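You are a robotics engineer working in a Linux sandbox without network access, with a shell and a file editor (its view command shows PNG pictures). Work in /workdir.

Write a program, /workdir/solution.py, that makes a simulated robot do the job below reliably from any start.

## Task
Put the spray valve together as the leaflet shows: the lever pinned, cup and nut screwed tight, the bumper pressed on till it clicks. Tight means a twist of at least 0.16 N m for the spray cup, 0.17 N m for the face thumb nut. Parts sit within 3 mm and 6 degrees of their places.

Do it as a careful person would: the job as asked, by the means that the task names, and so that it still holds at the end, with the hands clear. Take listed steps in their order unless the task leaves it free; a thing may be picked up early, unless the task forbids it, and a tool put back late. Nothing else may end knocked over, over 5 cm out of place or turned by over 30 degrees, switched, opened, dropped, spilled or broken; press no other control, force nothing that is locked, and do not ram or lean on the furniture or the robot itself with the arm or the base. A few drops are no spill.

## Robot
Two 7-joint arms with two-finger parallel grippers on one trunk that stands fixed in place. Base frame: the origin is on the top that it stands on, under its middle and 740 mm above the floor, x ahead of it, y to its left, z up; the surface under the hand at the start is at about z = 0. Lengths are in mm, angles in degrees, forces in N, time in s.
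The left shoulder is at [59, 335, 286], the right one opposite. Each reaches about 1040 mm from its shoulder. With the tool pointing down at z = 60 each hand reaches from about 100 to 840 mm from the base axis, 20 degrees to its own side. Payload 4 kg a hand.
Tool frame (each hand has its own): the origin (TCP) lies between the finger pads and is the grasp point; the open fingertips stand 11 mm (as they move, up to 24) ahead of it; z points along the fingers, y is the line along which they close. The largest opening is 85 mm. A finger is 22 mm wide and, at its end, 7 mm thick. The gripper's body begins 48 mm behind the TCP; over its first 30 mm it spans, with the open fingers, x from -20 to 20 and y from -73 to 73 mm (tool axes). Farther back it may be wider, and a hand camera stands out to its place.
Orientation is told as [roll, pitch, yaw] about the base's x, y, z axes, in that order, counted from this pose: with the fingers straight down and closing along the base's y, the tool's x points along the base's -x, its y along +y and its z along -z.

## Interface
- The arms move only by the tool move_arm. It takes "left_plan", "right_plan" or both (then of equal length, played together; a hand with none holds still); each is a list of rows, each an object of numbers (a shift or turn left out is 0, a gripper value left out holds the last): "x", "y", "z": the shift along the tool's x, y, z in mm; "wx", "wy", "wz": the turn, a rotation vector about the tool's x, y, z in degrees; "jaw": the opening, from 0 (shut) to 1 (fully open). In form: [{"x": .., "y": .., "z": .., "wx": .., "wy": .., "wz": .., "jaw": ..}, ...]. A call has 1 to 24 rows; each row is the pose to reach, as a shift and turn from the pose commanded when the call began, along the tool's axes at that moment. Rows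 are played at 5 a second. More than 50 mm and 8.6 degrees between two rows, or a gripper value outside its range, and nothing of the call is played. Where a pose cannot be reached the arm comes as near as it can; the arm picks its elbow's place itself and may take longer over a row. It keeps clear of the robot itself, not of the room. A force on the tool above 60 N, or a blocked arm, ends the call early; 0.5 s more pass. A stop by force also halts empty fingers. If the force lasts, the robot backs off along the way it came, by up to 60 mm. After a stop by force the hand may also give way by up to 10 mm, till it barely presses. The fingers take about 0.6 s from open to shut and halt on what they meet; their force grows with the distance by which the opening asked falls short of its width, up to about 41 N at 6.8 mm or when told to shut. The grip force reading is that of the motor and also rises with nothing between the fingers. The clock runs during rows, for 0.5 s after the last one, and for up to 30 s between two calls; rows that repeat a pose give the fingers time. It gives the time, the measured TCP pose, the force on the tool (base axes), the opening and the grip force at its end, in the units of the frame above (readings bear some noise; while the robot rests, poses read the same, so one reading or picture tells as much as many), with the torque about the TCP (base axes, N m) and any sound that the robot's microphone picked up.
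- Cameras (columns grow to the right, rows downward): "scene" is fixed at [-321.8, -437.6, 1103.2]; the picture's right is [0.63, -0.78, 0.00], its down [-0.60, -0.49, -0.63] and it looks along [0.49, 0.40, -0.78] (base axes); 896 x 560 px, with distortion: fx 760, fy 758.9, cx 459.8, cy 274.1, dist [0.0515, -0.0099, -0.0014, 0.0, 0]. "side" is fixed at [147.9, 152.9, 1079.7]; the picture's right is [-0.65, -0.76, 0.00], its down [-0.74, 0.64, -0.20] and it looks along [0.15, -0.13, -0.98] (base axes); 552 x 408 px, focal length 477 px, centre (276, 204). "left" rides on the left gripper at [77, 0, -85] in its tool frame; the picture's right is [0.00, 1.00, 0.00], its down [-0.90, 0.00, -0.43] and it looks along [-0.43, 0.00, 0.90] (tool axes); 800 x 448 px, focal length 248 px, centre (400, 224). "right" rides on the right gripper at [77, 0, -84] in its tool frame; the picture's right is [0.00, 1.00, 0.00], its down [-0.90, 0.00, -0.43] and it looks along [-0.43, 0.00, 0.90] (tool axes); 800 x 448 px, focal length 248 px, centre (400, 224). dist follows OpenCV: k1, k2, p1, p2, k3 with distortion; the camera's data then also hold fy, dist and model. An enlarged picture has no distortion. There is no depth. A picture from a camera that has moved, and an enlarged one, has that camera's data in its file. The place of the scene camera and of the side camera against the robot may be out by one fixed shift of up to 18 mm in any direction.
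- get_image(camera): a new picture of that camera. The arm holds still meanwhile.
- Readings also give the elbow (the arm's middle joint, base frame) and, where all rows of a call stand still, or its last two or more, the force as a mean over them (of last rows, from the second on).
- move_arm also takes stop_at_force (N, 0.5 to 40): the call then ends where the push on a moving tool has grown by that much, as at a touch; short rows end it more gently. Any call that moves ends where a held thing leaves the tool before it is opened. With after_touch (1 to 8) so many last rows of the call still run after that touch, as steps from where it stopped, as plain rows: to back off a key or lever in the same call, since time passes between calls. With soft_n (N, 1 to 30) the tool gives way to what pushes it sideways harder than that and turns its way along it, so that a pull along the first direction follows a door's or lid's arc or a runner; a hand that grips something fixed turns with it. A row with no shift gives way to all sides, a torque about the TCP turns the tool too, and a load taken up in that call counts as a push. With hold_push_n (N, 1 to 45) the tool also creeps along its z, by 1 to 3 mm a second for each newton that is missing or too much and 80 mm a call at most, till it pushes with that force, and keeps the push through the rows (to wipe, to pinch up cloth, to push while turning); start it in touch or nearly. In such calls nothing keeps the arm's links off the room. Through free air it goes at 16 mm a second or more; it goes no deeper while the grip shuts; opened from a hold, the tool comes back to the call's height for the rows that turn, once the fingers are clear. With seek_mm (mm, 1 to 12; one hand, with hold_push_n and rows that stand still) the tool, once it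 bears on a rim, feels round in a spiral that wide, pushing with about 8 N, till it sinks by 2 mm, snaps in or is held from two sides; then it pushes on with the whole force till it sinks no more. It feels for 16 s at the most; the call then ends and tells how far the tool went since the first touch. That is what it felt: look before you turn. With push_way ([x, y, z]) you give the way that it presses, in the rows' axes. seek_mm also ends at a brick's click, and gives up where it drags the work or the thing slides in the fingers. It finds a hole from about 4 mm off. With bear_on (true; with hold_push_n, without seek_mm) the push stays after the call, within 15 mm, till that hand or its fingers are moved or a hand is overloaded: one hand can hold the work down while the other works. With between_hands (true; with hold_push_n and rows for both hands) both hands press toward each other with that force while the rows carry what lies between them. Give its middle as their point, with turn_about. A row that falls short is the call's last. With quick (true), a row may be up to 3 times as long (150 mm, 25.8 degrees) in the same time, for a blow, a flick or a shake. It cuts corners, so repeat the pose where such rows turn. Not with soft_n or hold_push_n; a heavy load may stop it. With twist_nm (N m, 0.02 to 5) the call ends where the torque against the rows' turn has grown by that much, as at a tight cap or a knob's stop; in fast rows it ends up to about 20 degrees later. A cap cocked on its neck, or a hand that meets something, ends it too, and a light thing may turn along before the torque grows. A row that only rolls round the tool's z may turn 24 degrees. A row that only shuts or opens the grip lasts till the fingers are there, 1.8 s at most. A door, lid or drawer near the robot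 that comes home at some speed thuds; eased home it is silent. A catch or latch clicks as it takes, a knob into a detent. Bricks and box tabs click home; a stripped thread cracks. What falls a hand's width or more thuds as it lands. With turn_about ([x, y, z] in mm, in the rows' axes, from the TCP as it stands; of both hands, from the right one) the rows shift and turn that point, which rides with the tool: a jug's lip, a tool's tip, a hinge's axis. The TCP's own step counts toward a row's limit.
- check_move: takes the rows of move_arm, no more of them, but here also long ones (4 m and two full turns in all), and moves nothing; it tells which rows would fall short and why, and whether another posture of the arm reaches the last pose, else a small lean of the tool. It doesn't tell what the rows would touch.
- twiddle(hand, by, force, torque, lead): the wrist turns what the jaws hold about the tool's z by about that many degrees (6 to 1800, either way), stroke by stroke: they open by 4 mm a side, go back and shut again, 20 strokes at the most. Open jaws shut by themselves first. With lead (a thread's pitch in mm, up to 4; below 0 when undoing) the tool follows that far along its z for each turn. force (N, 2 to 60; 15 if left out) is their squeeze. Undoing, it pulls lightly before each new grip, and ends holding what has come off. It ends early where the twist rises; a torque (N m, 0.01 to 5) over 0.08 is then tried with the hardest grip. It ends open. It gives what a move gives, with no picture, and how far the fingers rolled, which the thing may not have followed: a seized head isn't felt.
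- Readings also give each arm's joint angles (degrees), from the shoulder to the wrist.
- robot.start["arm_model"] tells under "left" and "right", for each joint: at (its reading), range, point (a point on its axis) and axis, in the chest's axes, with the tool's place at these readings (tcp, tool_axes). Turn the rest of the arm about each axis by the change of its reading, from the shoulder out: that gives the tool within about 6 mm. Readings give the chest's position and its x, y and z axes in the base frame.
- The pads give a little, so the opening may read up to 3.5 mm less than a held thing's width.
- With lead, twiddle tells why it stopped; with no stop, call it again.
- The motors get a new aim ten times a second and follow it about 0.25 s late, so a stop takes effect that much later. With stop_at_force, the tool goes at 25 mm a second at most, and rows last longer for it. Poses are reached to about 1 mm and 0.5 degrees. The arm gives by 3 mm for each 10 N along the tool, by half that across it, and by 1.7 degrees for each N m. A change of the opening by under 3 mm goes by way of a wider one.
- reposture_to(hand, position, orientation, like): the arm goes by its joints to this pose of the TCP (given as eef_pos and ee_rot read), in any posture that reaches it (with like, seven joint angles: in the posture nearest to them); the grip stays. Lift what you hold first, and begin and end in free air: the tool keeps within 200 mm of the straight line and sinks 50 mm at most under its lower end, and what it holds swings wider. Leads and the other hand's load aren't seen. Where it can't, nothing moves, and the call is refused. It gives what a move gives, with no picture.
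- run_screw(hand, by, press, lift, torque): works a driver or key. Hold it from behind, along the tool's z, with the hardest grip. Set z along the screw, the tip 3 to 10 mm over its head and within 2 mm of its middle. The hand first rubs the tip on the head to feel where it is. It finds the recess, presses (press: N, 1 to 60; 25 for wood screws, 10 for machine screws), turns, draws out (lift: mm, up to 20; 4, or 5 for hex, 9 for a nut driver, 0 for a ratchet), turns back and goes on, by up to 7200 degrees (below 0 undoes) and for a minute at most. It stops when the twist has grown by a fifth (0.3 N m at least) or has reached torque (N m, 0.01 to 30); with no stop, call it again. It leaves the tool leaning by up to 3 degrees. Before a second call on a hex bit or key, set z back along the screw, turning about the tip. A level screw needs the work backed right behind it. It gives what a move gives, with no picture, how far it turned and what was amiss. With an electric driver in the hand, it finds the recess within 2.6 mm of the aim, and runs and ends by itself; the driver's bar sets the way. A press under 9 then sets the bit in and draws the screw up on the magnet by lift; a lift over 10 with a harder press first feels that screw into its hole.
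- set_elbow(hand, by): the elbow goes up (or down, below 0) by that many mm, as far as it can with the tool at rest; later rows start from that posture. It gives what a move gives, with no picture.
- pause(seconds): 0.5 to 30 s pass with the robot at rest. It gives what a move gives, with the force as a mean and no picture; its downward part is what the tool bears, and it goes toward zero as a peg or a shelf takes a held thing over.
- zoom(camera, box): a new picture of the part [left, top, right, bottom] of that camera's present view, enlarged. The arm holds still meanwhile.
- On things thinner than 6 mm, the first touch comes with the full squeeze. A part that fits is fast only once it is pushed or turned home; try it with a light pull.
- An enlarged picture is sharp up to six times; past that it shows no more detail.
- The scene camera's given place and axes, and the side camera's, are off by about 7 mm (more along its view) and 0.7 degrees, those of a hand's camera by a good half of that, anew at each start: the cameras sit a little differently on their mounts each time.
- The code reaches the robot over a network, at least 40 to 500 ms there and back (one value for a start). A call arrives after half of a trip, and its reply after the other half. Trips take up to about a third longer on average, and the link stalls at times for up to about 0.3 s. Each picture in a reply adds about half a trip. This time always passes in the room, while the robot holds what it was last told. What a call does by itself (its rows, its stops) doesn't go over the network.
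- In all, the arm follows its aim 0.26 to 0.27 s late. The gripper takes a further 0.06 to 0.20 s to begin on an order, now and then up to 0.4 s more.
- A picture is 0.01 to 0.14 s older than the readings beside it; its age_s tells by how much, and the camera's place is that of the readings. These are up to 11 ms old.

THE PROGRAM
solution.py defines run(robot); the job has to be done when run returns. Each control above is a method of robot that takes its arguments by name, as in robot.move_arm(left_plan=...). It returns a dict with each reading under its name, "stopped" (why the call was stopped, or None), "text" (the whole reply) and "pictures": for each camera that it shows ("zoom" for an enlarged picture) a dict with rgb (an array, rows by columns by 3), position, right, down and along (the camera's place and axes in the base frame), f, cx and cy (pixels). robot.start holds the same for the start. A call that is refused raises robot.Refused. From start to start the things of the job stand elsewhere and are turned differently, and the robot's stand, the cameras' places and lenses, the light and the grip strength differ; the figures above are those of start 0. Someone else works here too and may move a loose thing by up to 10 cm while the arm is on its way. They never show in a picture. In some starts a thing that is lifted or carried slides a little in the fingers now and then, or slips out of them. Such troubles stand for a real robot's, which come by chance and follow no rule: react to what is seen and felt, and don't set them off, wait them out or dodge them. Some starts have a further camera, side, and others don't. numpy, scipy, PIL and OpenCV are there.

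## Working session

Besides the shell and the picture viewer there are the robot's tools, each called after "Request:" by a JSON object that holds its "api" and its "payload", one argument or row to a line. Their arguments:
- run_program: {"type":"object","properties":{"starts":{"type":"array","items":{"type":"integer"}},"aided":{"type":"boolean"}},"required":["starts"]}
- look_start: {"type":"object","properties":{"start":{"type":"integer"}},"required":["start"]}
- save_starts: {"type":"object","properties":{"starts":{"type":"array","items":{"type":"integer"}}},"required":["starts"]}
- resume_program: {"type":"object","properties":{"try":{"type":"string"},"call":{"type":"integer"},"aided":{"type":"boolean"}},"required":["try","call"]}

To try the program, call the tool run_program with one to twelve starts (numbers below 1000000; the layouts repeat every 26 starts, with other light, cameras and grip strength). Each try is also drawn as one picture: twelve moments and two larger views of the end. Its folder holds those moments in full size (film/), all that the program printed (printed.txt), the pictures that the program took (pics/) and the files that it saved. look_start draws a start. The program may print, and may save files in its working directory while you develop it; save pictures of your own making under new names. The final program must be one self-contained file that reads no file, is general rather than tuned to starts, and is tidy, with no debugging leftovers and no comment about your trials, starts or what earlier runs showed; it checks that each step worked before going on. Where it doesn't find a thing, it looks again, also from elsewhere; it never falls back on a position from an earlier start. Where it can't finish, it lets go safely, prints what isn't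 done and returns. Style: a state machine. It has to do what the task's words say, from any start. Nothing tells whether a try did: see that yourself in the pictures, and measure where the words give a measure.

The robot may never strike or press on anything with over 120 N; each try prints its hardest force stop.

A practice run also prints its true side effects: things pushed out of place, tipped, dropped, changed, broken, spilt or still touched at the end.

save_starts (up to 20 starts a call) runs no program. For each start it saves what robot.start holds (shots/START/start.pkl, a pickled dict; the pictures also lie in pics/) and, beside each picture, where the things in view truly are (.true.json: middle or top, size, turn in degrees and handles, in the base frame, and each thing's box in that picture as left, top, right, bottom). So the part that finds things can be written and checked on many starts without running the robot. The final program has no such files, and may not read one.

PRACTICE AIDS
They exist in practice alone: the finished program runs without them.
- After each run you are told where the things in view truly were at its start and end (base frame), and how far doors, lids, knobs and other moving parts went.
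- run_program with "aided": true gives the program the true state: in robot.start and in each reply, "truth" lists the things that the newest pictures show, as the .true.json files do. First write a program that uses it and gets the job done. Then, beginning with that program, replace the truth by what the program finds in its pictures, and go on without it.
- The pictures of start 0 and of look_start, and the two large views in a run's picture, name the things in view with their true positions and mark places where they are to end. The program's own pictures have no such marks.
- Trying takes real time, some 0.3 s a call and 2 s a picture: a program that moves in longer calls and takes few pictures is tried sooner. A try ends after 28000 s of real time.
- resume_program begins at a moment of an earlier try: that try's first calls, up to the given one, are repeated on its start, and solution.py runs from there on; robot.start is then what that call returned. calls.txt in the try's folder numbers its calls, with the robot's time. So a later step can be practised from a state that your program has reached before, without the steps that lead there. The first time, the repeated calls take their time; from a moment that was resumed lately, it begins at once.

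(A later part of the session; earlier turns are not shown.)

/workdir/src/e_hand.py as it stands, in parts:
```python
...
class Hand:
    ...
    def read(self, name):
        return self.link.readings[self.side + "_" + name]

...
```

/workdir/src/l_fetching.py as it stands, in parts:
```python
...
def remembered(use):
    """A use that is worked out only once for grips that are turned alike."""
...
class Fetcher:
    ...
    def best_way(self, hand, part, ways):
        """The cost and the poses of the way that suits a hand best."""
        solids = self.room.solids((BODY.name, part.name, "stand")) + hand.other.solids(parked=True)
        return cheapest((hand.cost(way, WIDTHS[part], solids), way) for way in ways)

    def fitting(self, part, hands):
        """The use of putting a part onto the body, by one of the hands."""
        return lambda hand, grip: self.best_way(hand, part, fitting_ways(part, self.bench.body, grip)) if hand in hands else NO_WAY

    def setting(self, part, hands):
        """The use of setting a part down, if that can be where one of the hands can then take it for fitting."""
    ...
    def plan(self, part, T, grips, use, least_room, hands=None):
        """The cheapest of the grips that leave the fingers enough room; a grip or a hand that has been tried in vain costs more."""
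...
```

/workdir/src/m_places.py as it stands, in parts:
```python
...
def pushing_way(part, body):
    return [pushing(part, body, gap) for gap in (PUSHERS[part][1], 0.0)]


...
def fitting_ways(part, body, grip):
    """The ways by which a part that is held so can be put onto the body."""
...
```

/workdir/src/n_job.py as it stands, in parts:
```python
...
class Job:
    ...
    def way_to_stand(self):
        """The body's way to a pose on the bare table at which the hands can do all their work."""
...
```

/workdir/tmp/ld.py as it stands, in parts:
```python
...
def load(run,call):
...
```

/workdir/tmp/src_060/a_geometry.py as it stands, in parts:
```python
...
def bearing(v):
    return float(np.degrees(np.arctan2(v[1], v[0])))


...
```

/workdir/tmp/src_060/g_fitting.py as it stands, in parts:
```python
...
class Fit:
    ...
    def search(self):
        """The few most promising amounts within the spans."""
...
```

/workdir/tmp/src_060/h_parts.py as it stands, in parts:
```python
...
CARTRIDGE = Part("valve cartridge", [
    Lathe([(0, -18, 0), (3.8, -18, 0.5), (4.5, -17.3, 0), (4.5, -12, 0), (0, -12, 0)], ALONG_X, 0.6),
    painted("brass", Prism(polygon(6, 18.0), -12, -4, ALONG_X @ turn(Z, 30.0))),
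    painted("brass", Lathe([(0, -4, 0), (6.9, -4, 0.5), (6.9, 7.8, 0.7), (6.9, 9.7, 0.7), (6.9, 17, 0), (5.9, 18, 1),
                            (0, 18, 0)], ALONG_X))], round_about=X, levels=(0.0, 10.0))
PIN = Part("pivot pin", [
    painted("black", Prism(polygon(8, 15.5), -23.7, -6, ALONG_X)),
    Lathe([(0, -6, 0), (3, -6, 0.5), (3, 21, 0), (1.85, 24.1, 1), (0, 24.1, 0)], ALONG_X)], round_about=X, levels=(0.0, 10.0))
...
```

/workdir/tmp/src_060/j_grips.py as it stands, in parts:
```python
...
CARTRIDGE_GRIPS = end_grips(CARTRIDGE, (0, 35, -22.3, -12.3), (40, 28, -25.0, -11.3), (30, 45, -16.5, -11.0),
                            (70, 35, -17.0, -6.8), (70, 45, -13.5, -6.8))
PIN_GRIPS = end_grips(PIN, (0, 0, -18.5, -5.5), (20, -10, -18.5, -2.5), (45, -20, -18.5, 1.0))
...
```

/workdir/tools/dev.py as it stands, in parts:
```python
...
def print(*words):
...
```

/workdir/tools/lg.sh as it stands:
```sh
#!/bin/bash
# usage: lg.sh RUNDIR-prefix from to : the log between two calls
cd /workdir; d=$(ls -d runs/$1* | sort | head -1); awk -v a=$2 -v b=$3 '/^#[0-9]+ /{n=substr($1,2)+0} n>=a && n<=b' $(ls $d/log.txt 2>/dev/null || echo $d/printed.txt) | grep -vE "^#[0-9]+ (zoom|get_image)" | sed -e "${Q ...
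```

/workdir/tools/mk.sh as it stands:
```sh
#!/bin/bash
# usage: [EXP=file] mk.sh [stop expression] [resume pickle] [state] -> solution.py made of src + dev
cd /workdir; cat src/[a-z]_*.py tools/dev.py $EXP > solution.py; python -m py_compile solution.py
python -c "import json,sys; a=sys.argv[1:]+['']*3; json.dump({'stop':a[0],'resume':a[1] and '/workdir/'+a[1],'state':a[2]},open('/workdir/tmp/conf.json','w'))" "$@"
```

```bash
cd /workdir/tmp; cat > t2.py <<'EOF'
exec(open('ld.py').read())
import time
j=load('060_start25',106)
f=j.fetcher
p=f.plan(CARTRIDGE,j.bench.places[CARTRIDGE],working_grips,remembered(f.fitting(CARTRIDGE,j.hands)),-1.5)
print(p.cost,p.hand and p.hand.side)
if p.hand is None:
    p=f.plan(CARTRIDGE,j.bench.places[CARTRIDGE],moving_grips,remembered(f.setting(CARTRIDGE,j.hands)),-1.5); print('aside',p.cost,p.hand and p.hand.side)
j=load('060_start25',154)
for h in j.hands: print(h.side,j.fetcher.best_way(h,CARTRIDGE,[pushing_way(CARTRIDGE,j.bench.body)])[0])
for d in sorted(glob.glob('../runs/060_*')):
    r=os.path.basename(d)
    n=[int(re.search(r'call=(\d+)',l)[1]) for l in open(d+'/log.txt') if l.startswith('STATE insert_cart')][0]
    j=load(r,n); b=j.bench.body
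    print(r,b[:2,3],round(bearing(b[:3,0])),len(j.way_to_stand()),[[round(j.fetcher.best_way(h,P,fitting_ways(P,b,g))[0]) if j.fetcher.best_way(h,P,fitting_ways(P,b,g))[1] else None for _,g in G] for P,G in ((CARTRIDGE,CARTRIDGE_GRIPS),(PIN,PIN_GRIPS)) for h in j.hands])
EOF
python t2.py
```

```text
inf None
aside 168.75891840572726 right
left 20.571073152671463
right inf
060_start21 [299.6 120.7] -4 0 [[20, 18, 25, 18, 23], [15, 15, 42, 15, 41], [17, 15, 12], [7, 8, 8]]
060_start22 [318.6  20.9] 1 0 [[16, 16, 27, 16, 26], [14, 14, 33, 14, 32], [25, 23, 20], [2, 1, 2]]
060_start23 [298.3 159.4] 0 0 [[18, 18, 22, 18, 22], [41, 41, None, 40, None], [17, 15, 17], [7, 8, 8]]
060_start24 [309.7  47.8] 0 0 [[16, 16, 22, 16, 22], [16, 15, 38, 16, 38], [22, 20, 17], [6, 7, 7]]
060_start25 [397.4  78.7] 0 0 [[31, 31, None, 31, None], [None, None, None, None, None], [19, 17, 15], [8, 9, 10]]
060_start46 [360.3  37.3] 0 0 [[18, 18, 55, 18, 54], [36, 35, None, 35, None], [24, 22, 20], [8, 6, 6]]
060_start54 [220.2 138.8] -1 0 [[11, 11, 12, 11, 12], [14, 13, 15, 14, 15], [32, 35, 51], [10, 10, 12]]
060_start61 [317.7  61.5] 0 0 [[16, 16, 24, 16, 24], [17, 16, 50, 16, 49], [21, 19, 17], [7, 7, 8]]
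```

```bash
cd /workdir; cat src/[a-z]_*.py | grep -v 'print("NOTE' > solution.py; python tools/lint.py; tools/mk.sh "_time.time() - _T0[0] > 4500"; rm -rf tmp/src_061; cp -r src tmp/src_061; df -h /workdir | tail -1; du -sh runs
```

```text
undefined set()
unused defs []
unused names [] unused attrs set() unused imports set()
unknown attrs set()
unused local edges {'eye'}
unused local edges {'eye'}
long lines []
/dev/vda        252G  2.4G   79G   3% /
784M	runs
```

Request:
{"api": "run_program", "payload": {
  "starts": [51,72,52,53,55,56,57,58]
}}

```text
start 51: the program ran to its end; ended at 1151 s after 502 calls; force stops 0; side effects: none; picture: runs/061_start51/film.png
truly, at the start (base frame, mm): spray valve body middle [460.0, 128.0, 90.0], turned 173.0 degrees; hold-open ring middle [403.0, 532.0, 15.0], turned -92.0 degrees; valve cartridge middle [278.0, 419.0, 19.0], turned -2.0 degrees; squeeze lever middle [358.0, -79.0, 20.0], turned -90.0 degrees; pivot pin middle [288.0, 526.0, 18.0], turned -92.0 degrees; mesh strainer middle [306.0, 193.0, 7.0], turned -90.0 degrees; flow restrictor middle [273.0, 135.0, 5.0], turned 173.0 degrees; face gasket middle [380.0, -190.0, 15.0], turned -90.0 degrees; spray face middle [493.0, -162.0, 10.0], turned 146.0 degrees; spray cup middle [312.0, -157.0, 27.0], turned -84.0 degrees; face thumb nut middle [243.0, -117.0, 12.0], turned -142.0 degrees; rubber bumper middle [362.0, 287.0, 11.0], turned -6.0 degrees; grey parts tray middle [390.0, -135.0, 7.0], turned -90.0 degrees; spray valve leaflet middle [675.0, 160.0, 133.0], turned -90.0 degrees; grey parts tray middle [370.0, 473.0, 9.0], turned -92.0 degrees
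truly, at the end (base frame, mm): spray valve body middle [399.0, 78.0, 90.0], turned -3.0 degrees; hold-open ring middle [398.0, 78.0, 22.0], turned -130.0 degrees; valve cartridge middle [421.0, 77.0, 131.0], turned -93.0 degrees; squeeze lever middle [445.0, 75.0, 104.0], turned -3.0 degrees; pivot pin middle [436.0, 69.0, 158.0], turned -3.0 degrees; mesh strainer middle [398.0, 78.0, 163.0], turned -78.0 degrees; flow restrictor middle [398.0, 77.0, 175.0], turned 170.0 degrees; face gasket middle [399.0, 78.0, 190.0], turned -83.0 degrees; spray face middle [399.0, 78.0, 198.0], turned 132.0 degrees; spray cup middle [399.0, 78.0, 191.0], turned 123.0 degrees; face thumb nut middle [399.0, 78.0, 212.0], turned 49.0 degrees; rubber bumper middle [399.0, 78.0, 195.0], turned -56.0 degrees; grey parts tray middle [370.0, 473.0, 9.0], turned -92.0 degrees
truly, parts that move: brown carton right wall turns from 90 (shut) to 0 (open) degrees: 2 at the start, 2 to 2 on the way, 2 at the end
The spray valve is put together.

start 72: the program ran to its end; ended at 1260 s after 528 calls; force stops 0; side effects: none; picture: runs/061_start72/film.png
truly, at the start (base frame, mm): spray valve body middle [391.0, 54.0, 90.0], turned -79.0 degrees; hold-open ring middle [370.0, 415.0, 15.0], turned -90.0 degrees; valve cartridge middle [249.0, 298.0, 19.0], turned 0.0 degrees; squeeze lever middle [308.0, -179.0, 20.0], turned -90.0 degrees; pivot pin middle [256.0, 405.0, 18.0], turned -90.0 degrees; mesh strainer middle [183.0, 472.0, 11.0], turned 12.0 degrees; flow restrictor middle [316.0, 260.0, 9.0], turned -180.0 degrees; face gasket middle [330.0, -290.0, 15.0], turned -90.0 degrees; spray face middle [263.0, -308.0, 10.0], turned 135.0 degrees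; spray cup middle [195.0, -228.0, 27.0], turned 68.0 degrees; face thumb nut middle [202.0, -313.0, 12.0], turned -56.0 degrees; rubber bumper middle [233.0, 193.0, 11.0], turned -44.0 degrees; spray valve leaflet middle [626.0, 86.0, 133.0], turned -90.0 degrees; grey parts tray middle [340.0, 355.0, 9.0], turned -90.0 degrees; grey parts tray middle [340.0, -235.0, 7.0], turned -90.0 degrees
truly, at the end (base frame, mm): spray valve body middle [338.0, 38.0, 90.0], turned 0.0 degrees; hold-open ring middle [338.0, 37.0, 22.0], turned -58.0 degrees; valve cartridge middle [360.0, 38.0, 130.0], turned 157.0 degrees; squeeze lever middle [384.0, 38.0, 104.0], turned 0.0 degrees; pivot pin middle [376.0, 31.0, 158.0], turned 0.0 degrees; mesh strainer middle [338.0, 38.0, 163.0], turned 32.0 degrees; flow restrictor middle [337.0, 37.0, 175.0], turned 108.0 degrees; face gasket middle [337.0, 37.0, 190.0], turned -171.0 degrees; spray face middle [338.0, 38.0, 198.0], turned 160.0 degrees; spray cup middle [338.0, 38.0, 191.0], turned -72.0 degrees; face thumb nut middle [338.0, 38.0, 212.0], turned -27.0 degrees; rubber bumper middle [338.0, 38.0, 195.0], turned -154.0 degrees; grey parts tray middle [340.0, 355.0, 9.0], turned -90.0 degrees
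truly, parts that move: brown carton right bottom flap turns from 90 (shut) to 0 (open) degrees: -0 at the start, -0 to -0 on the way, -0 at the end
The spray valve is put together.

start 52: the program ran to its end; ended at 1161 s after 501 calls; force stops 0; side effects: none; picture: runs/061_start52/film.png
truly, at the start (base frame, mm): spray valve body middle [421.0, 144.0, 90.0], turned 163.0 degrees; hold-open ring middle [414.0, 519.0, 15.0], turned -91.0 degrees; valve cartridge middle [291.0, 403.0, 19.0], turned -1.0 degrees; squeeze lever middle [358.0, -79.0, 20.0], turned -90.0 degrees; pivot pin middle [299.0, 510.0, 18.0], turned -91.0 degrees; mesh strainer middle [502.0, 287.0, 7.0], turned 71.0 degrees; flow restrictor middle [541.0, 225.0, 5.0], turned 80.0 degrees; face gasket middle [380.0, -190.0, 15.0], turned -90.0 degrees; spray face middle [261.0, 35.0, 6.0], turned -53.0 degrees; spray cup middle [274.0, -230.0, 27.0], turned -7.0 degrees; face thumb nut middle [490.0, -33.0, 12.0], turned -107.0 degrees; rubber bumper middle [510.0, 381.0, 15.0], turned -46.0 degrees; grey parts tray middle [390.0, -135.0, 7.0], turned -90.0 degrees; spray valve leaflet middle [672.0, 149.0, 133.0], turned -90.0 degrees
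truly, at the end (base frame, mm): spray valve body middle [360.0, 159.0, 90.0], turned 0.0 degrees; hold-open ring middle [359.0, 160.0, 22.0], turned -124.0 degrees; valve cartridge middle [382.0, 160.0, 130.0], turned -180.0 degrees; squeeze lever middle [406.0, 160.0, 104.0], turned 0.0 degrees; pivot pin middle [398.0, 153.0, 158.0], turned 0.0 degrees; mesh strainer middle [360.0, 159.0, 163.0], turned -8.0 degrees; face gasket middle [359.0, 160.0, 190.0], turned -19.0 degrees; spray face middle [359.0, 160.0, 198.0], turned 66.0 degrees; spray cup middle [360.0, 159.0, 191.0], turned -86.0 degrees; face thumb nut middle [360.0, 159.0, 212.0], turned -147.0 degrees; rubber bumper middle [360.0, 159.0, 195.0], turned 14.0 degrees; grey parts tray middle [383.0, 459.0, 9.0], turned -91.0 degrees
The spray valve is put together.

start 53: the program ran to its end; ended at 1342 s after 548 calls; force stops 0; side effects: none; picture: runs/061_start53/film.png
truly, at the start (base frame, mm): spray valve body middle [236.0, -71.0, 90.0], turned 107.0 degrees; hold-open ring middle [341.0, 254.0, 15.0], turned -92.0 degrees; valve cartridge middle [217.0, 141.0, 19.0], turned -2.0 degrees; squeeze lever middle [308.0, -329.0, 20.0], turned -90.0 degrees; pivot pin middle [227.0, 248.0, 18.0], turned -92.0 degrees; mesh strainer middle [295.0, 397.0, 7.0], turned -78.0 degrees; flow restrictor middle [215.0, 309.0, 9.0], turned 96.0 degrees; face gasket middle [330.0, -440.0, 15.0], turned -90.0 degrees; spray face middle [196.0, -229.0, 6.0], turned 64.0 degrees; spray cup middle [460.0, -189.0, 23.0], turned 109.0 degrees; face thumb nut middle [476.0, -498.0, 12.0], turned 169.0 degrees; rubber bumper middle [420.0, -52.0, 11.0], turned 62.0 degrees; spray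 valve leaflet middle [625.0, -90.0, 133.0], turned -90.0 degrees; grey parts tray middle [309.0, 195.0, 9.0], turned -92.0 degrees; grey parts tray middle [340.0, -385.0, 7.0], turned -90.0 degrees
truly, at the end (base frame, mm): spray valve body middle [300.0, -18.0, 90.0], turned 0.0 degrees; hold-open ring middle [299.0, -18.0, 22.0], turned -58.0 degrees; valve cartridge middle [322.0, -18.0, 130.0], turned 121.0 degrees; squeeze lever middle [347.0, -18.0, 104.0], turned 0.0 degrees; pivot pin middle [338.0, -25.0, 158.0], turned 0.0 degrees; mesh strainer middle [301.0, -18.0, 163.0], turned -60.0 degrees; flow restrictor middle [300.0, -19.0, 175.0], turned -19.0 degrees; face gasket middle [301.0, -18.0, 190.0], turned 38.0 degrees; spray face middle [301.0, -18.0, 198.0], turned -170.0 degrees; spray cup middle [300.0, -18.0, 191.0], turned 67.0 degrees; face thumb nut middle [300.0, -18.0, 212.0], turned -90.0 degrees; rubber bumper middle [300.0, -18.0, 195.0], turned 12.0 degrees; red tape gun middle [248.0, 610.0, 29.0], turned 0.0 degrees; grey parts tray middle [340.0, -385.0, 7.0], turned -90.0 degrees
truly, parts that move: brown carton right wall turns from 90 (shut) to 0 (open) degrees: 2 at the start, 2 to 2 on the way, 2 at the end; brown carton right top flap turns from 90 (shut) to 0 (open) degrees: -0 at the start, -0 to -0 on the way, -0 at the end
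The spray valve is put together.

start 55: the program ran to its end; ended at 1168 s after 510 calls; force stops 0; side effects: none; picture: runs/061_start55/film.png
truly, at the start (base frame, mm): spray valve body middle [396.0, 88.0, 90.0], turned -174.0 degrees; hold-open ring middle [406.0, 488.0, 15.0], turned -97.0 degrees; valve cartridge middle [272.0, 387.0, 19.0], turned -7.0 degrees; squeeze lever middle [358.0, -129.0, 20.0], turned -90.0 degrees; pivot pin middle [292.0, 493.0, 18.0], turned -97.0 degrees; mesh strainer middle [287.0, 139.0, 7.0], turned -94.0 degrees; flow restrictor middle [260.0, 216.0, 5.0], turned 118.0 degrees; face gasket middle [380.0, -240.0, 15.0], turned -90.0 degrees; spray face middle [256.0, -173.0, 10.0], turned 8.0 degrees; spray cup middle [473.0, -186.0, 27.0], turned 116.0 degrees; face thumb nut middle [492.0, -25.0, 8.0], turned -120.0 degrees; rubber bumper middle [397.0, 248.0, 11.0], turned -166.0 degrees; grey parts tray middle [390.0, -185.0, 7.0], turned -90.0 degrees; spray valve leaflet middle [672.0, 120.0, 133.0], turned -90.0 degrees; grey parts tray middle [369.0, 433.0, 9.0], turned -97.0 degrees
truly, at the end (base frame, mm): spray valve body middle [400.0, 100.0, 90.0], turned -5.0 degrees; hold-open ring middle [402.0, 101.0, 22.0], turned -68.0 degrees; valve cartridge middle [422.0, 98.0, 130.0], turned -97.0 degrees; squeeze lever middle [446.0, 96.0, 104.0], turned -5.0 degrees; pivot pin middle [437.0, 90.0, 158.0], turned -5.0 degrees; mesh strainer middle [401.0, 100.0, 163.0], turned -140.0 degrees; flow restrictor middle [401.0, 101.0, 175.0], turned 84.0 degrees; face gasket middle [400.0, 101.0, 190.0], turned 5.0 degrees; spray face middle [400.0, 101.0, 198.0], turned -21.0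 degrees; spray cup middle [400.0, 100.0, 191.0], turned -165.0 degrees; face thumb nut middle [400.0, 100.0, 212.0], turned -1.0 degrees; rubber bumper middle [400.0, 100.0, 195.0], turned 130.0 degrees; grey parts tray middle [369.0, 433.0, 9.0], turned -97.0 degrees
The spray valve is put together.

start 56: the program ran to its end; ended at 1519 s after 753 calls; force stops 0; side effects: none; picture: runs/061_start56/film.png
truly, at the start (base frame, mm): spray valve body middle [308.0, 110.0, 90.0], turned -66.0 degrees; hold-open ring middle [337.0, 470.0, 15.0], turned -92.0 degrees; valve cartridge middle [212.0, 357.0, 19.0], turned -2.0 degrees; squeeze lever middle [308.0, -129.0, 20.0], turned -90.0 degrees; pivot pin middle [222.0, 464.0, 18.0], turned -92.0 degrees; mesh strainer middle [167.0, 433.0, 11.0], turned -127.0 degrees; flow restrictor middle [170.0, 123.0, 5.0], turned 36.0 degrees; face gasket middle [331.0, -240.0, 15.0], turned -90.0 degrees; spray face middle [279.0, -339.0, 6.0], turned 84.0 degrees; spray cup middle [155.0, -60.0, 24.0], turned -4.0 degrees; face thumb nut middle [426.0, -1.0, 8.0], turned 69.0 degrees; rubber bumper middle [443.0, 118.0, 11.0], turned 84.0 degrees; spray valve leaflet middle [625.0, 110.0, 133.0], turned -90.0 degrees; grey parts tray middle [341.0, -185.0, 7.0], turned -90.0 degrees; grey parts tray middle [305.0, 411.0, 9.0], turned -92.0 degrees
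truly, at the end (base frame, mm): spray valve body middle [299.0, 101.0, 90.0], turned 0.0 degrees; hold-open ring middle [298.0, 101.0, 22.0], turned -127.0 degrees; valve cartridge middle [322.0, 101.0, 130.0], turned -168.0 degrees; squeeze lever middle [346.0, 101.0, 104.0], turned 0.0 degrees; pivot pin middle [338.0, 94.0, 158.0], turned 0.0 degrees; mesh strainer middle [300.0, 101.0, 163.0], turned 134.0 degrees; face gasket middle [300.0, 102.0, 190.0], turned -147.0 degrees; spray face middle [299.0, 101.0, 198.0], turned -24.0 degrees; spray cup middle [299.0, 101.0, 191.0], turned 64.0 degrees; face thumb nut middle [299.0, 101.0, 212.0], turned 176.0 degrees; rubber bumper middle [299.0, 101.0, 195.0], turned 4.0 degrees; grey parts tray middle [305.0, 411.0, 9.0], turned -92.0 degrees
truly, parts that move: brown carton right top flap turns from 90 (shut) to 0 (open) degrees: -0 at the start, -0 to -0 on the way, -0 at the end; brown carton right wall turns from 90 (shut) to 0 (open) degrees: 2 at the start, 2 to 2 on the way, 2 at the end
solution.py:708: UserWarning: Gimbal lock detected. Setting third angle to zero since it is not possible to uniquely determine all angles.
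  if not self.drive(*halt):
The spray valve is put together.

start 57: the program ran to its end; ended at 1331 s after 525 calls; force stops 0; side effects: none; picture: runs/061_start57/film.png
truly, at the start (base frame, mm): spray valve body middle [321.0, -44.0, 90.0], turned 142.0 degrees; hold-open ring middle [379.0, 359.0, 15.0], turned -79.0 degrees; valve cartridge middle [283.0, 221.0, 19.0], turned 11.0 degrees; squeeze lever middle [358.0, -279.0, 20.0], turned -90.0 degrees; pivot pin middle [269.0, 328.0, 18.0], turned -79.0 degrees; mesh strainer middle [360.0, 107.0, 7.0], turned 166.0 degrees; flow restrictor middle [537.0, 307.0, 5.0], turned -34.0 degrees; face gasket middle [380.0, -390.0, 15.0], turned -90.0 degrees; spray face middle [519.0, 11.0, 6.0], turned 60.0 degrees; spray cup middle [168.0, -311.0, 23.0], turned 23.0 degrees; face thumb nut middle [252.0, -180.0, 8.0], turned -84.0 degrees; rubber bumper middle [407.0, 260.0, 15.0], turned 21.0 degrees; grey parts tray middle [390.0, -335.0, 7.0], turned -90.0 degrees; grey parts tray middle [361.0, 295.0, 9.0], turned -79.0 degrees; spray valve leaflet middle [675.0, -40.0, 133.0], turned -90.0 degrees
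truly, at the end (base frame, mm): spray valve body middle [339.0, -20.0, 90.0], turned 0.0 degrees; hold-open ring middle [341.0, -21.0, 22.0], turned -122.0 degrees; valve cartridge middle [362.0, -20.0, 130.0], turned 179.0 degrees; squeeze lever middle [386.0, -19.0, 104.0], turned 0.0 degrees; pivot pin middle [377.0, -27.0, 158.0], turned 0.0 degrees; mesh strainer middle [339.0, -20.0, 163.0], turned 116.0 degrees; flow restrictor middle [339.0, -20.0, 175.0], turned -109.0 degrees; face gasket middle [339.0, -19.0, 190.0], turned -136.0 degrees; spray face middle [339.0, -20.0, 198.0], turned 24.0 degrees; spray cup middle [339.0, -20.0, 191.0], turned 64.0 degrees; face thumb nut middle [339.0, -20.0, 212.0], turned 27.0 degrees; rubber bumper middle [339.0, -20.0, 195.0], turned 1.0 degrees; red tape gun middle [298.0, 660.0, 29.0], turned 0.0 degrees; grey parts tray middle [390.0, -335.0, 7.0], turned -90.0 degrees; grey parts tray middle [360.0, 294.0, 9.0], turned -79.0 degrees
truly, parts that move: brown carton right wall turns from 90 (shut) to 0 (open) degrees: 2 at the start, 2 to 2 on the way, 2 at the end
The spray valve is put together.

start 58: the program ran to its end; ended at 1168 s after 459 calls; force stops 0; side effects: none; picture: runs/061_start58/film.png
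truly, at the start (base frame, mm): spray valve body middle [249.0, 106.0, 90.0], turned -146.0 degrees; hold-open ring middle [358.0, 453.0, 15.0], turned -91.0 degrees; valve cartridge middle [235.0, 337.0, 19.0], turned -1.0 degrees; squeeze lever middle [286.0, -172.0, 20.0], turned -77.0 degrees; pivot pin middle [244.0, 445.0, 18.0], turned -91.0 degrees; mesh strainer middle [531.0, 400.0, 7.0], turned 152.0 degrees; flow restrictor middle [174.0, 292.0, 9.0], turned -109.0 degrees; face gasket middle [333.0, -274.0, 15.0], turned -77.0 degrees; spray face middle [451.0, 14.0, 6.0], turned 62.0 degrees; spray cup middle [195.0, -270.0, 27.0], turned -128.0 degrees; face thumb nut middle [261.0, -45.0, 8.0], turned 6.0 degrees; rubber bumper middle [418.0, 183.0, 11.0], turned -43.0 degrees; spray valve leaflet middle [625.0, 110.0, 133.0], turned -90.0 degrees; grey parts tray middle [330.0, -218.0, 7.0], turned -77.0 degrees; grey parts tray middle [327.0, 393.0, 9.0], turned -91.0 degrees
truly, at the end (base frame, mm): spray valve body middle [257.0, 156.0, 90.0], turned -7.0 degrees; hold-open ring middle [256.0, 156.0, 22.0], turned 115.0 degrees; valve cartridge middle [279.0, 153.0, 130.0], turned 155.0 degrees; squeeze lever middle [303.0, 150.0, 104.0], turned -8.0 degrees; pivot pin middle [293.0, 144.0, 158.0], turned -8.0 degrees; mesh strainer middle [256.0, 156.0, 163.0], turned 27.0 degrees; flow restrictor middle [257.0, 156.0, 175.0], turned -142.0 degrees; face gasket middle [257.0, 157.0, 190.0], turned -137.0 degrees; spray face middle [256.0, 156.0, 198.0], turned 82.0 degrees; spray cup middle [257.0, 156.0, 191.0], turned -85.0 degrees; face thumb nut middle [257.0, 156.0, 212.0], turned -50.0 degrees; rubber bumper middle [257.0, 156.0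, 195.0], turned 60.0 degrees; grey parts tray middle [327.0, 393.0, 9.0], turned -91.0 degrees
The spray valve is put together.
```

```bash
cd /workdir; for r in runs/061_*; do echo == $r; awk '/^#[0-9]+ /{n=$1} /^In /{print n,$0}' $r/log.txt; grep -h "NOTE ring" $r/log.txt | tail -1; grep -h "^NOTE [a-z]* [-0-9]" $r/log.txt | sed 's/NOTE //' | tr '\n' ';'; echo; grep -h "twiddle" $r/log.txt | sed -E 's/.*STOP: (.{0,110}).*/   \1/'; done; grep -n "def to_reading" -A6 src/a_*.py; grep -n "def from_reading" -A4 src/a_*.py
```

```text
== runs/061_start51
NOTE ring [ 1.12  0.67 -0.  ] [ 0.57  0.7  -0.  ]
stra 0.9 -2.1;rest 0.4 -1.2;cup 0.0 -0.2;gask 0.6 -0.1;face 0.4 -0.8;nut 0.1 0.1;bump 0.5 -0.3;
#344 twiddle l by=1440 lead=1.35 torque=0.25 p=[399.0,77.8,197.4] r=[0,-0,-81] F=[0.5,0.5,0.2] w=66.3 q=[-8,50,-84,100,52,80,175] t=691 (139s)
   the twist at the wrist rose to the torque asked for
#444 twiddle l by=1440 lead=1.1 torque=0.25 p=[398.6,77.6,234.4] r=[0,0,-20] F=[-0.2,-0.6,-0.6] w=37.3 q=[5,26,-46,95,20,67,144] t=941 (132s)
#448 twiddle l by=1440 lead=1.1 torque=0.25 p=[398.5,77.6,235.1] r=[1,-0,-70] F=[0.6,0.4,0.0] w=37.1 q=[-8,39,-76,96,40,76,175] t=1005 (114s)
   the twist at the wrist rose to the torque asked for
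== runs/061_start52
NOTE ring [-0.19 -1.19 -0.  ] [ 0.98  0.14 -0.  ]
stra 0.3 -0.1;rest 0.6 -1.0;cup 0.0 -0.1;gask 0.8 0.1;face 0.5 0.1;nut 0.0 -0.7;bump 0.6 -0.3;
#336 twiddle l by=1440 lead=1.35 torque=0.25 p=[360.0,158.9,196.5] r=[-0,0,0] F=[0.2,-0.4,0.9] w=67.5 q=[3,16,-33,113,10,54,139] t=678 (125s)
   the twist at the wrist rose to the torque asked for
#444 twiddle l by=1440 lead=1.1 torque=0.25 p=[359.6,159.3,236.7] r=[0,0,-79] F=[0.6,0.0,0.5] w=37.5 q=[-25,47,-98,108,47,84,175] t=955 (126s)
#449 twiddle l by=1440 lead=1.1 torque=0.25 p=[360.1,159.6,234.9] r=[-0,-0,-80] F=[0.4,0.8,0.9] w=37.7 q=[-25,48,-99,108,48,84,175] t=1031 (97s)
   the twist at the wrist rose to the torque asked for
== runs/061_start53
#34 In stand_body: the valve body is not seen where it should be
#346 In start_thread: the spray cup does not go into its place
NOTE ring [ 1.66  0.24 -0.  ] [ 1.03  0.33 -0.  ]
stra 0.5 -0.1;rest 0.5 -0.2;cup 0.0 -0.7;gask 0.6 -0.2;face 0.8 -0.0;nut 0.1 -1.2;bump 0.7 -0.7;
   the twist at the wrist rose to the torque asked for
#489 twiddle r by=1440 lead=1.1 torque=0.25 p=[300.4,-17.2,234.4] r=[-0,0,70] F=[-0.5,0.7,-0.1] w=37.2 q=[58,16,7,102,-2,63,-160] t=1135 (126s)
#493 twiddle r by=1440 lead=1.1 torque=0.25 p=[300.2,-17.5,234.9] r=[0,0,70] F=[-1.0,-0.1,0.3] w=37.1 q=[58,16,7,102,-2,63,-160] t=1211 (142s)
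   the twist at the wrist rose to the torque asked for
== runs/061_start55
#241 In drop_in: the mesh strainer is not seen where it should be
NOTE ring [-0.64 -0.01 -0.  ] [-1.03  0.14 -0.  ]
stra 0.4 -1.0;rest 0.4 0.1;cup 0.0 -0.1;gask 0.4 -0.3;face 0.6 -0.3;nut 0.1 -0.7;bump 0.6 -0.6;
#352 twiddle r by=1440 lead=1.35 torque=0.25 p=[400.4,100.7,197.1] r=[1,-0,44] F=[0.8,-0.1,-0.4] w=66.2 q=[70,40,35,75,-24,72,-170] t=699 (143s)
   the twist at the wrist rose to the torque asked for
#458 twiddle r by=1440 lead=1.1 torque=0.25 p=[400.2,101.0,235.0] r=[-1,-0,44] F=[0.6,0.5,0.6] w=37.2 q=[70,38,33,71,-20,77,-173] t=971 (124s)
#464 twiddle r by=1440 lead=1.1 torque=0.25 p=[400.2,100.5,236.4] r=[0,-0,44] F=[-0.1,0.2,0.4] w=37.4 q=[68,37,31,70,-19,77,-174] t=1050 (139s)
   the twist at the wrist rose to the torque asked for
== runs/061_start56
#259 In pin_lever: the pivot pin does not go into its hole
#266 In recover: the squeeze lever has left the fingers
#387 In drop_in: the mesh strainer has left the fingers
#571 In check_seat: the face gasket does not sit in its place
#619 In start_thread: the face thumb nut is not seen where it should be
#647 In start_thread: the face thumb nut has left the fingers
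NOTE ring [ 1.38  1.01 -0.  ] [ 1.86  1.1  -0.  ]
stra 1.1 0.8;rest 0.5 -0.2;cup 0.0 -0.2;gask 0.6 4.8;gask 0.7 0.2;face 0.5 0.8;nut 0.1 -0.3;bump 0.3 -0.5;
#514 twiddle l by=1440 lead=1.35 torque=0.25 p=[299.4,101.4,195.8] r=[0,-0,-102] F=[0.6,0.0,-0.2] w=66.1 q=[-10,54,-101,116,54,83,176] t=941 (107s)
   the twist at the wrist rose to the torque asked for
#690 twiddle l by=1440 lead=1.1 torque=0.25 p=[299.1,100.8,234.2] r=[0,0,-10] F=[0.8,-0.5,0.1] w=37.1 q=[20,10,-28,111,6,60,140] t=1310 (109s)
#696 twiddle l by=1440 lead=1.1 torque=0.25 p=[299.6,101.5,234.7] r=[-0,-1,-100] F=[-0.6,0.0,0.0] w=37.2 q=[-11,54,-106,110,50,89,175] t=1377 (129s)
   the twist at the wrist rose to the torque asked for
== runs/061_start57
#399 In check_seat: the face gasket does not sit in its place
NOTE ring [-1.42  1.46 -0.  ] [-0.64  1.44 -0.  ]
stra 0.4 -1.2;rest 0.8 -1.2;cup 0.0 -0.3;gask 1.6 4.1;gask 0.7 -0.4;face 0.4 -0.1;nut 0.1 -0.5;bump 0.3 -0.3;
#339 twiddle l by=1440 lead=1.35 torque=0.25 p=[339.5,-20.0,195.8] r=[-0,-1,-90] F=[0.6,-0.2,-0.4] w=66.1 q=[9,49,-77,94,48,77,176] t=784 (130s)
   the twist at the wrist rose to the torque asked for
#467 twiddle l by=1440 lead=1.1 torque=0.25 p=[339.4,-20.6,233.3] r=[0,-0,-90] F=[-0.4,-0.6,0.2] w=36.9 q=[9,48,-82,91,48,83,175] t=1118 (82s)
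#473 twiddle l by=1440 lead=1.1 torque=0.25 p=[339.0,-20.5,234.7] r=[1,0,-90] F=[0.4,0.3,-0.1] w=37.1 q=[9,48,-82,91,48,84,176] t=1197 (142s)
   the twist at the wrist rose to the torque asked for
== runs/061_start58
NOTE ring [ 1.11 -1.27 -0.  ] [ 0.93  0.25 -0.  ]
stra 0.9 1.5;rest 0.3 -1.0;cup 0.0 -0.4;gask 0.8 -0.1;face 0.7 -0.6;nut 0.1 -0.4;bump 0.6 -0.5;
#310 twiddle l by=1440 lead=1.35 torque=0.25 p=[256.4,155.9,194.8] r=[0,0,-17] F=[0.0,0.1,-0.2] w=66.4 q=[17,4,-26,126,2,50,153] t=701 (130s)
   the twist at the wrist rose to the torque asked for
#408 twiddle l by=1440 lead=1.1 torque=0.25 p=[256.2,156.1,234.5] r=[0,1,-28] F=[-0.1,0.7,0.4] w=37.4 q=[3,1,-38,121,0,59,167] t=969 (119s)
#414 twiddle l by=1440 lead=1.1 torque=0.25 p=[257.1,156.0,235.1] r=[-1,-0,-8] F=[0.2,0.2,0.8] w=37.4 q=[18,-1,-22,122,-1,58,148] t=1045 (133s)
   the twist at the wrist rose to the torque asked for
== runs/061_start72
#313 In start_thread: the spray cup does not go into its place
#405 In check_seat: the face gasket does not sit in its place
NOTE ring [ 1.21  1.68 -0.  ] [ 0.59  1.8  -0.  ]
stra 0.7 2.4;rest 0.8 -1.1;cup 0.0 -0.5;gask 1.6 4.7;gask 0.8 0.0;face 0.4 -0.4;nut 0.1 -0.2;bump 0.6 -1.0;
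#349 twiddle l by=1440 lead=1.35 torque=0.25 p=[338.0,37.8,195.8] r=[-0,-0,-90] F=[-0.6,-0.6,-0.1] w=67.3 q=[-1,49,-84,103,50,77,175] t=770 (131s)
   the twist at the wrist rose to the torque asked for
#469 twiddle l by=1440 lead=1.1 torque=0.25 p=[337.6,38.6,236.0] r=[0,0,-90] F=[0.0,0.0,0.7] w=37.2 q=[-1,48,-90,99,49,85,175] t=1051 (108s)
#475 twiddle l by=1440 lead=1.1 torque=0.25 p=[337.6,37.3,234.0] r=[1,0,-90] F=[0.3,0.6,-0.2] w=37.0 q=[-1,48,-89,99,49,84,175] t=1128 (137s)
   the twist at the wrist rose to the torque asked for
118:def to_reading(T):
119-    angles = Rotation.from_matrix((T @ DOWN)[:3, :3]).as_euler("xyz", degrees=True)
120-    return [float(v) for v in T[:3, 3]], [float(v) for v in angles]
121-
122-
123-def blend(A, B, step=45.0, turn_step=8.0):
124-    """Poses on the straight way from A (left out) to B."""
114:def from_reading(position, angles):
115-    return pose(Rotation.from_euler("xyz", angles, degrees=True).as_matrix(), position) @ DOWN
116-
117-
118-def to_reading(T):
```

View /workdir/runs/061_start56/film.png

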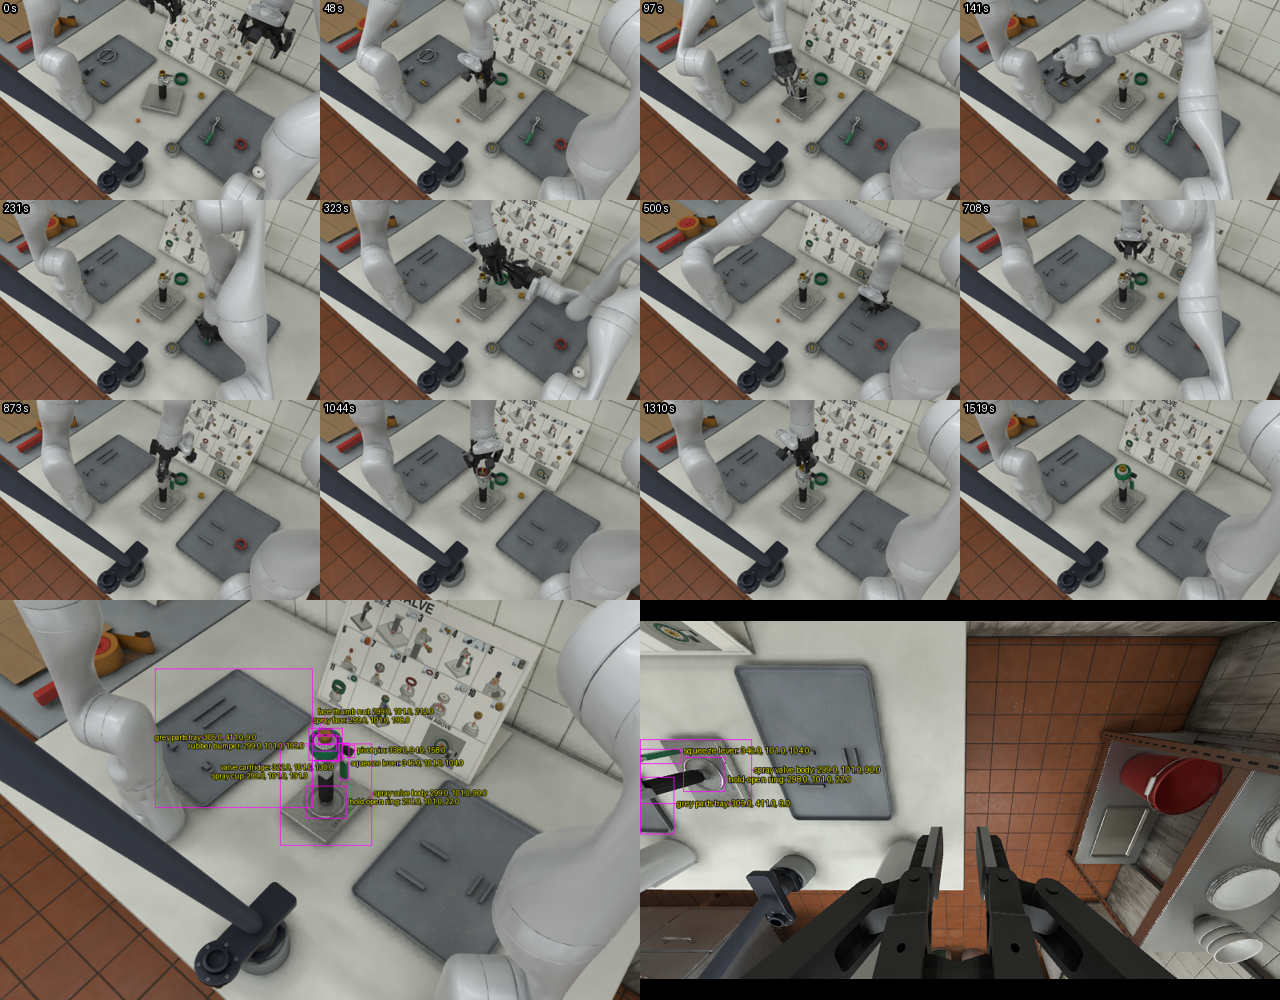

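```bash
cd /workdir; W=150 tools/lg.sh 061_start53 330 347; W=150 tools/lg.sh 061_start53 362 382; echo; W=150 tools/lg.sh 061_start72 298 314;  W=150 tools/lg.sh 061_start72 330 349
```

```text
#330 rp r  p=[274.6,-3.1,252.8] r=[0,0,150] F=[-0.8,0.1,-1.5] w=53.6 t=652
#331 rp l  p=[173.6,132.5,327.1] r=[-22,0,40] F=[0.4,0.2,-0.2] w=22.1 t=661
#332 rp l  p=[173.5,132.8,286.6] r=[-22,0,40] F=[-0.5,-0.1,-0.1] w=22.1 t=662
  SEE body [333, 334] sp=[4,4,2,0,0,3] sup=0.68 merit=0.61 moved=[-0.3,0.1,-0.8]/[0,0,0.1]
  SEE cup [335, 336] sp=[1,1,1,1,2,1] sup=0.52 merit=0.50 moved=[0.1,0,-1.4]/[0.2,0.4,0]
  SEE cup [335, 336] sp=[5,1,5,2,6,2] sup=0.51 merit=0.49 moved=[0.1,0,-1.5]/[0.2,0.2,0]
#337 rp l  p=[173.5,133.4,326.4] r=[-22,0,40] F=[-0.1,-0.5,0.4] w=22.1 t=666
#338 rp l  p=[360.3,490.7,375.3] r=[0,0,180] F=[-1.0,0.3,1.1] w=22.1 t=671
#339 mv r3  p=[299.7,-17.2,243.6] r=[0,0,150] F=[0.1,0.5,-2.0] w=53.6 t=672
#340 mv r6 sf3.0 p=[299.9,-19.0,211.2] r=[0,0,150] F=[0.1,-0.9,-1.3] w=53.6 t=674
#341 mv r1  p=[299.4,-16.8,211.4] r=[0,0,150] F=[-0.1,-0.2,-1.6] w=53.6 t=675
#342 mv r1  p=[300.1,-18.0,211.9] r=[0,0,150] F=[0.5,0,-1.5] w=53.6 t=676
#343 mv r12 sf3.0 p=[300.4,-17.9,208.9] r=[0,0,150] F=[-0.1,0.7,-2.0] w=53.6 t=678 STOP: row 4 force
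#344 mv r5 hold_push=6.0 push_way=[0,0,1.0] seek_mm=3.0 p=[308.6,-15.5,208.7] r=[0,0,150] F=[-0.2,1.6,4.8] w=53.6 t=686
    TEXT: the right tool went since the first touch: [8.1, 2.3, -0.1]
#345 mv r5 hold_push=6.0 push_way=[0,0,1.0] seek_mm=3.0 p=[312.1,-15.7,208.3] r=[0,0,148] F=[0.6,1.6,4.7] w=53.6 t=703
    TEXT: the right tool went since the first touch: [3.3, -0.1, -0.1]
#346 mv r5 hold_push=6.0 push_way=[0,0,1.0] seek_mm=3.0 p=[310.9,-19.3,208.4] r=[0,1,148] F=[1.6,-0.2,3.7] w=53.1 t=720
    TEXT: the right tool went since the first touch: [-1.0, -3.5, 0]
In start_thread: the spray cup does not go into its place
STATE recover spray cup call=346 t=720 real=1482 
#347 mv r3 sf8.0 p=[298.9,-18.2,253.6] r=[0,0,151] F=[-0.2,-0.9,-2.1] w=53.1 t=723
#362 rp r  p=[326.5,-2.8,253.1] r=[0,0,30] F=[-0.3,0.1,-2.1] w=53.1 t=761
#363 rp l  p=[427.6,131.8,285.0] r=[22,0,140] F=[0,0,0.2] w=22.1 t=764
  SEE body [364, 365] sp=[4,4,2,0,0,3] sup=0.58 merit=0.47 moved=[-0.5,0.3,0.3]/[0,0,-0.1]
  SEE cup [366, 367] sp=[1,1,1,1,2,1] sup=0.40 merit=0.38 moved=[-0.1,0,0.1]/[-0.3,0.7,0]
  SEE cup [366, 367] sp=[5,1,5,2,6,2] sup=0.40 merit=0.37 moved=[-0.7,-0.2,1.0]/[-0.6,0.7,0]
#368 rp l  p=[359.2,489.7,375.0] r=[0,0,-180] F=[-0.6,-0.3,-0.2] w=22.1 t=772
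#369 mv r3  p=[299.1,-17.0,244.2] r=[0,1,30] F=[-1.5,0.7,-1.1] w=53.1 t=773
#370 mv r6 sf3.0 p=[299.6,-16.5,211.9] r=[0,1,30] F=[0.8,-0.6,-0.9] w=53.1 t=775
#371 mv r1  p=[300.4,-17.4,212.3] r=[0,1,30] F=[-0.5,-1.3,-1.3] w=53.1 t=776
#372 mv r1  p=[300.3,-17.4,212.3] r=[0,1,30] F=[-0.4,-0.2,-0.5] w=53.1 t=777
#373 mv r1  p=[299.1,-17.9,212.5] r=[0,1,30] F=[0,-0.5,-1.8] w=53.1 t=778
#374 mv r12 sf3.0 p=[299.2,-17.6,208.8] r=[0,1,30] F=[0.4,0.2,-2.0] w=53.1 t=780 STOP: row 5 force
#375 mv r5 hold_push=6.0 push_way=[0,0,1.0] seek_mm=3.0 p=[300.5,-17.6,200.9] r=[0,1,30] F=[0,1.6,-2.9] w=53.1 t=784 STOP: stopped in row 5 (right han
    TEXT: the right tool went since the first touch: [1.3, -0.2, -7.6]
#376 mv r13 twist_nm=0.15 p=[300.6,-18.4,200.5] r=[0,1,-60] F=[-1.0,-3.5,3.2] w=53.1 t=787
#377 mv r2  p=[300.5,-18.5,200.5] r=[0,1,-60] F=[0.5,-0.7,0.3] w=67.1 t=789
STATE tighten spray cup call=377 t=789 real=1733 
#378 mv r1 sf6.0 p=[300.1,-17.3,199.4] r=[0,0,-60] F=[-0.1,0.3,0.7] w=67.1 t=790
#379 mv r1  p=[298.4,-17.9,199.7] r=[0,0,-60] F=[-0.5,0.2,0.1] w=67.1 t=791
#380 mv r1  p=[299.8,-17.5,199.7] r=[0,0,-60] F=[0.4,-0.1,0.2] w=67.1 t=792
#381 twiddle r by=1440 lead=1.35 torque=0.25 p=[300.0,-18.2,196.7] r=[0,-1,95] F=[-0.3,0.3,0.5] w=67.1 t=868 STOP: the twist at the wrist rose to the 
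    TEXT: fingers rolled: 971.0 | strokes: 7
#382 mv r1  p=[300.0,-18.2,196.6] r=[0,-1,95] F=[0.5,0.1,-0.5] w=67.1 t=869

#298 rp r  p=[170.2,-70.4,286.8] r=[22,0,-60] F=[-1.0,0.1,-0.3] w=21.8 t=559
  SEE body [299, 300] sp=[4,4,2,0,0,3] sup=0.62 merit=0.52 moved=[-0.9,-0.8,0.1]/[0,0,0.6]
  SEE cup [301, 302] sp=[1,1,1,1,2,1] sup=0.50 merit=0.49 moved=[0,0,-0.1]/[0,0.4,0]
  SEE cup [301, 302] sp=[5,1,5,2,6,2] sup=0.50 merit=0.49 moved=[0,0,-0.1]/[0,0.4,0]
#303 rp r  p=[208.3,-410.4,460.5] r=[0,0,-179] F=[-0.6,0.3,0.4] w=21.8 t=565
#304 rp r  p=[359.9,-491.2,375.6] r=[0,0,180] F=[0.4,-0.7,-0.5] w=21.8 t=567
#305 mv l3  p=[337.1,37.8,243.0] r=[0,0,-150] F=[-0.1,0.6,-1.2] w=52.6 t=568
#306 mv l6 sf3.0 p=[337.9,36.9,210.8] r=[0,0,-150] F=[-0.8,-0.1,-1.8] w=52.6 t=570
#307 mv l1  p=[338.0,36.7,211.3] r=[0,0,-150] F=[0.6,-0.3,-2.2] w=52.6 t=571
#308 mv l1  p=[337.8,37.8,211.8] r=[0,0,-150] F=[0,-0.6,-1.3] w=52.6 t=572
#309 mv l1  p=[338.8,37.8,211.0] r=[0,0,-150] F=[-0.1,-0.9,-1.6] w=52.6 t=573
#310 mv l12 sf3.0 p=[338.8,37.8,208.9] r=[0,0,-150] F=[0.3,-0.5,-2.0] w=52.6 t=574 STOP: row 4 force
#311 mv l5 hold_push=6.0 push_way=[0,0,1.0] seek_mm=3.0 p=[342.7,38.2,208.5] r=[0,0,-151] F=[-0.5,2.1,4.6] w=52.6 t=592
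    TEXT: the left tool went since the first touch: [3.8, 0.4, -0.2]
#312 mv l5 hold_push=6.0 push_way=[0,0,1.0] seek_mm=3.0 p=[341.7,35.0,208.6] r=[0,1,-151] F=[1.1,-0.8,3.8] w=52.6 t=608
    TEXT: the left tool went since the first touch: [-0.9, -3.2, 0]
#313 mv l5 hold_push=6.0 push_way=[0,0,1.0] seek_mm=3.0 p=[341.5,31.4,208.5] r=[0,1,-151] F=[1.2,1.0,4.1] w=52.6 t=625
    TEXT: the left tool went since the first touch: [-0.4, -3.6, -0.1]
In start_thread: the spray cup does not go into its place
STATE recover spray cup call=313 t=625 real=1227 
#314 mv l3 sf8.0 p=[336.8,36.7,253.6] r=[0,0,-150] F=[-0.1,0.1,-1.9] w=52.6 t=628
#330 rp r  p=[125.5,-174.4,460.6] r=[0,0,-91] F=[0.6,0.8,0.2] w=21.8 t=674
#331 rp r  p=[169.3,-71.7,287.2] r=[22,0,-60] F=[-0.2,-0.4,-0.2] w=21.8 t=678
  SEE body [332, 333] sp=[4,4,2,0,0,3] sup=0.64 merit=0.57 moved=[0.2,0.1,-0.1]/[0,0,0.1]
  SEE cup [334, 335] sp=[1,1,1,1,2,1] sup=0.50 merit=0.49 moved=[0,0,0]/[0.1,0.5,0]
  SEE cup [334, 335] sp=[5,1,5,2,6,2] sup=0.50 merit=0.48 moved=[0,0,0]/[0.1,0.4,0]
#336 rp r  p=[125.4,-175.0,460.6] r=[0,0,-91] F=[-0.2,-0.4,-0.6] w=21.8 t=684
#337 rp r  p=[358.7,-491.1,375.6] r=[0,0,-180] F=[-0.2,0.4,0] w=21.8 t=688
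#338 mv l3  p=[337.6,37.6,242.8] r=[0,1,-150] F=[0.1,-0.3,-0.8] w=52.6 t=689
#339 mv l6 sf3.0 p=[338.3,37.4,211.6] r=[0,1,-150] F=[0.1,-0.5,-2.6] w=52.6 t=691
#340 mv l1  p=[338.1,37.4,211.2] r=[0,1,-150] F=[0.7,-0.2,-1.5] w=52.6 t=692
#341 mv l12 sf3.0 p=[338.1,37.2,208.8] r=[0,1,-150] F=[1.1,-0.5,-2.6] w=52.6 t=694 STOP: row 4 force
#342 mv l5 hold_push=6.0 push_way=[0,0,1.0] seek_mm=3.0 p=[337.8,37.4,200.8] r=[0,0,-150] F=[0,-1.7,-3.3] w=52.6 t=698 STOP: stopped in row 5 (left ha
    TEXT: the left tool went since the first touch: [-0.1, 0.6, -7.8]
#343 mv l13 twist_nm=0.15 p=[337.8,37.4,200.4] r=[0,1,120] F=[2.4,-0.3,1.2] w=52.6 t=701
#344 mv l2  p=[336.8,37.6,199.4] r=[0,1,120] F=[-0.3,0.2,-0.3] w=67.3 t=702
STATE tighten spray cup call=344 t=702 real=1433 
#345 mv l1 sf6.0 p=[337.3,37.7,199.5] r=[0,0,120] F=[-0.5,0.1,-0.3] w=67.3 t=703
#346 mv l1  p=[338.3,37.9,199.7] r=[0,0,120] F=[0,0.3,0.6] w=67.3 t=704
#347 mv l1  p=[337.4,36.3,199.6] r=[0,0,120] F=[-0.4,0.8,-0.1] w=67.3 t=705
#348 mv l1  p=[338.2,37.8,198.4] r=[0,0,120] F=[-0.2,-0.5,0.2] w=67.3 t=706
#349 twiddle l by=1440 lead=1.35 torque=0.25 p=[338.0,37.8,195.8] r=[0,0,-90] F=[-0.6,-0.6,-0.1] w=67.3 t=770
    TEXT: fingers rolled: 930.0 | strokes: 6
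```

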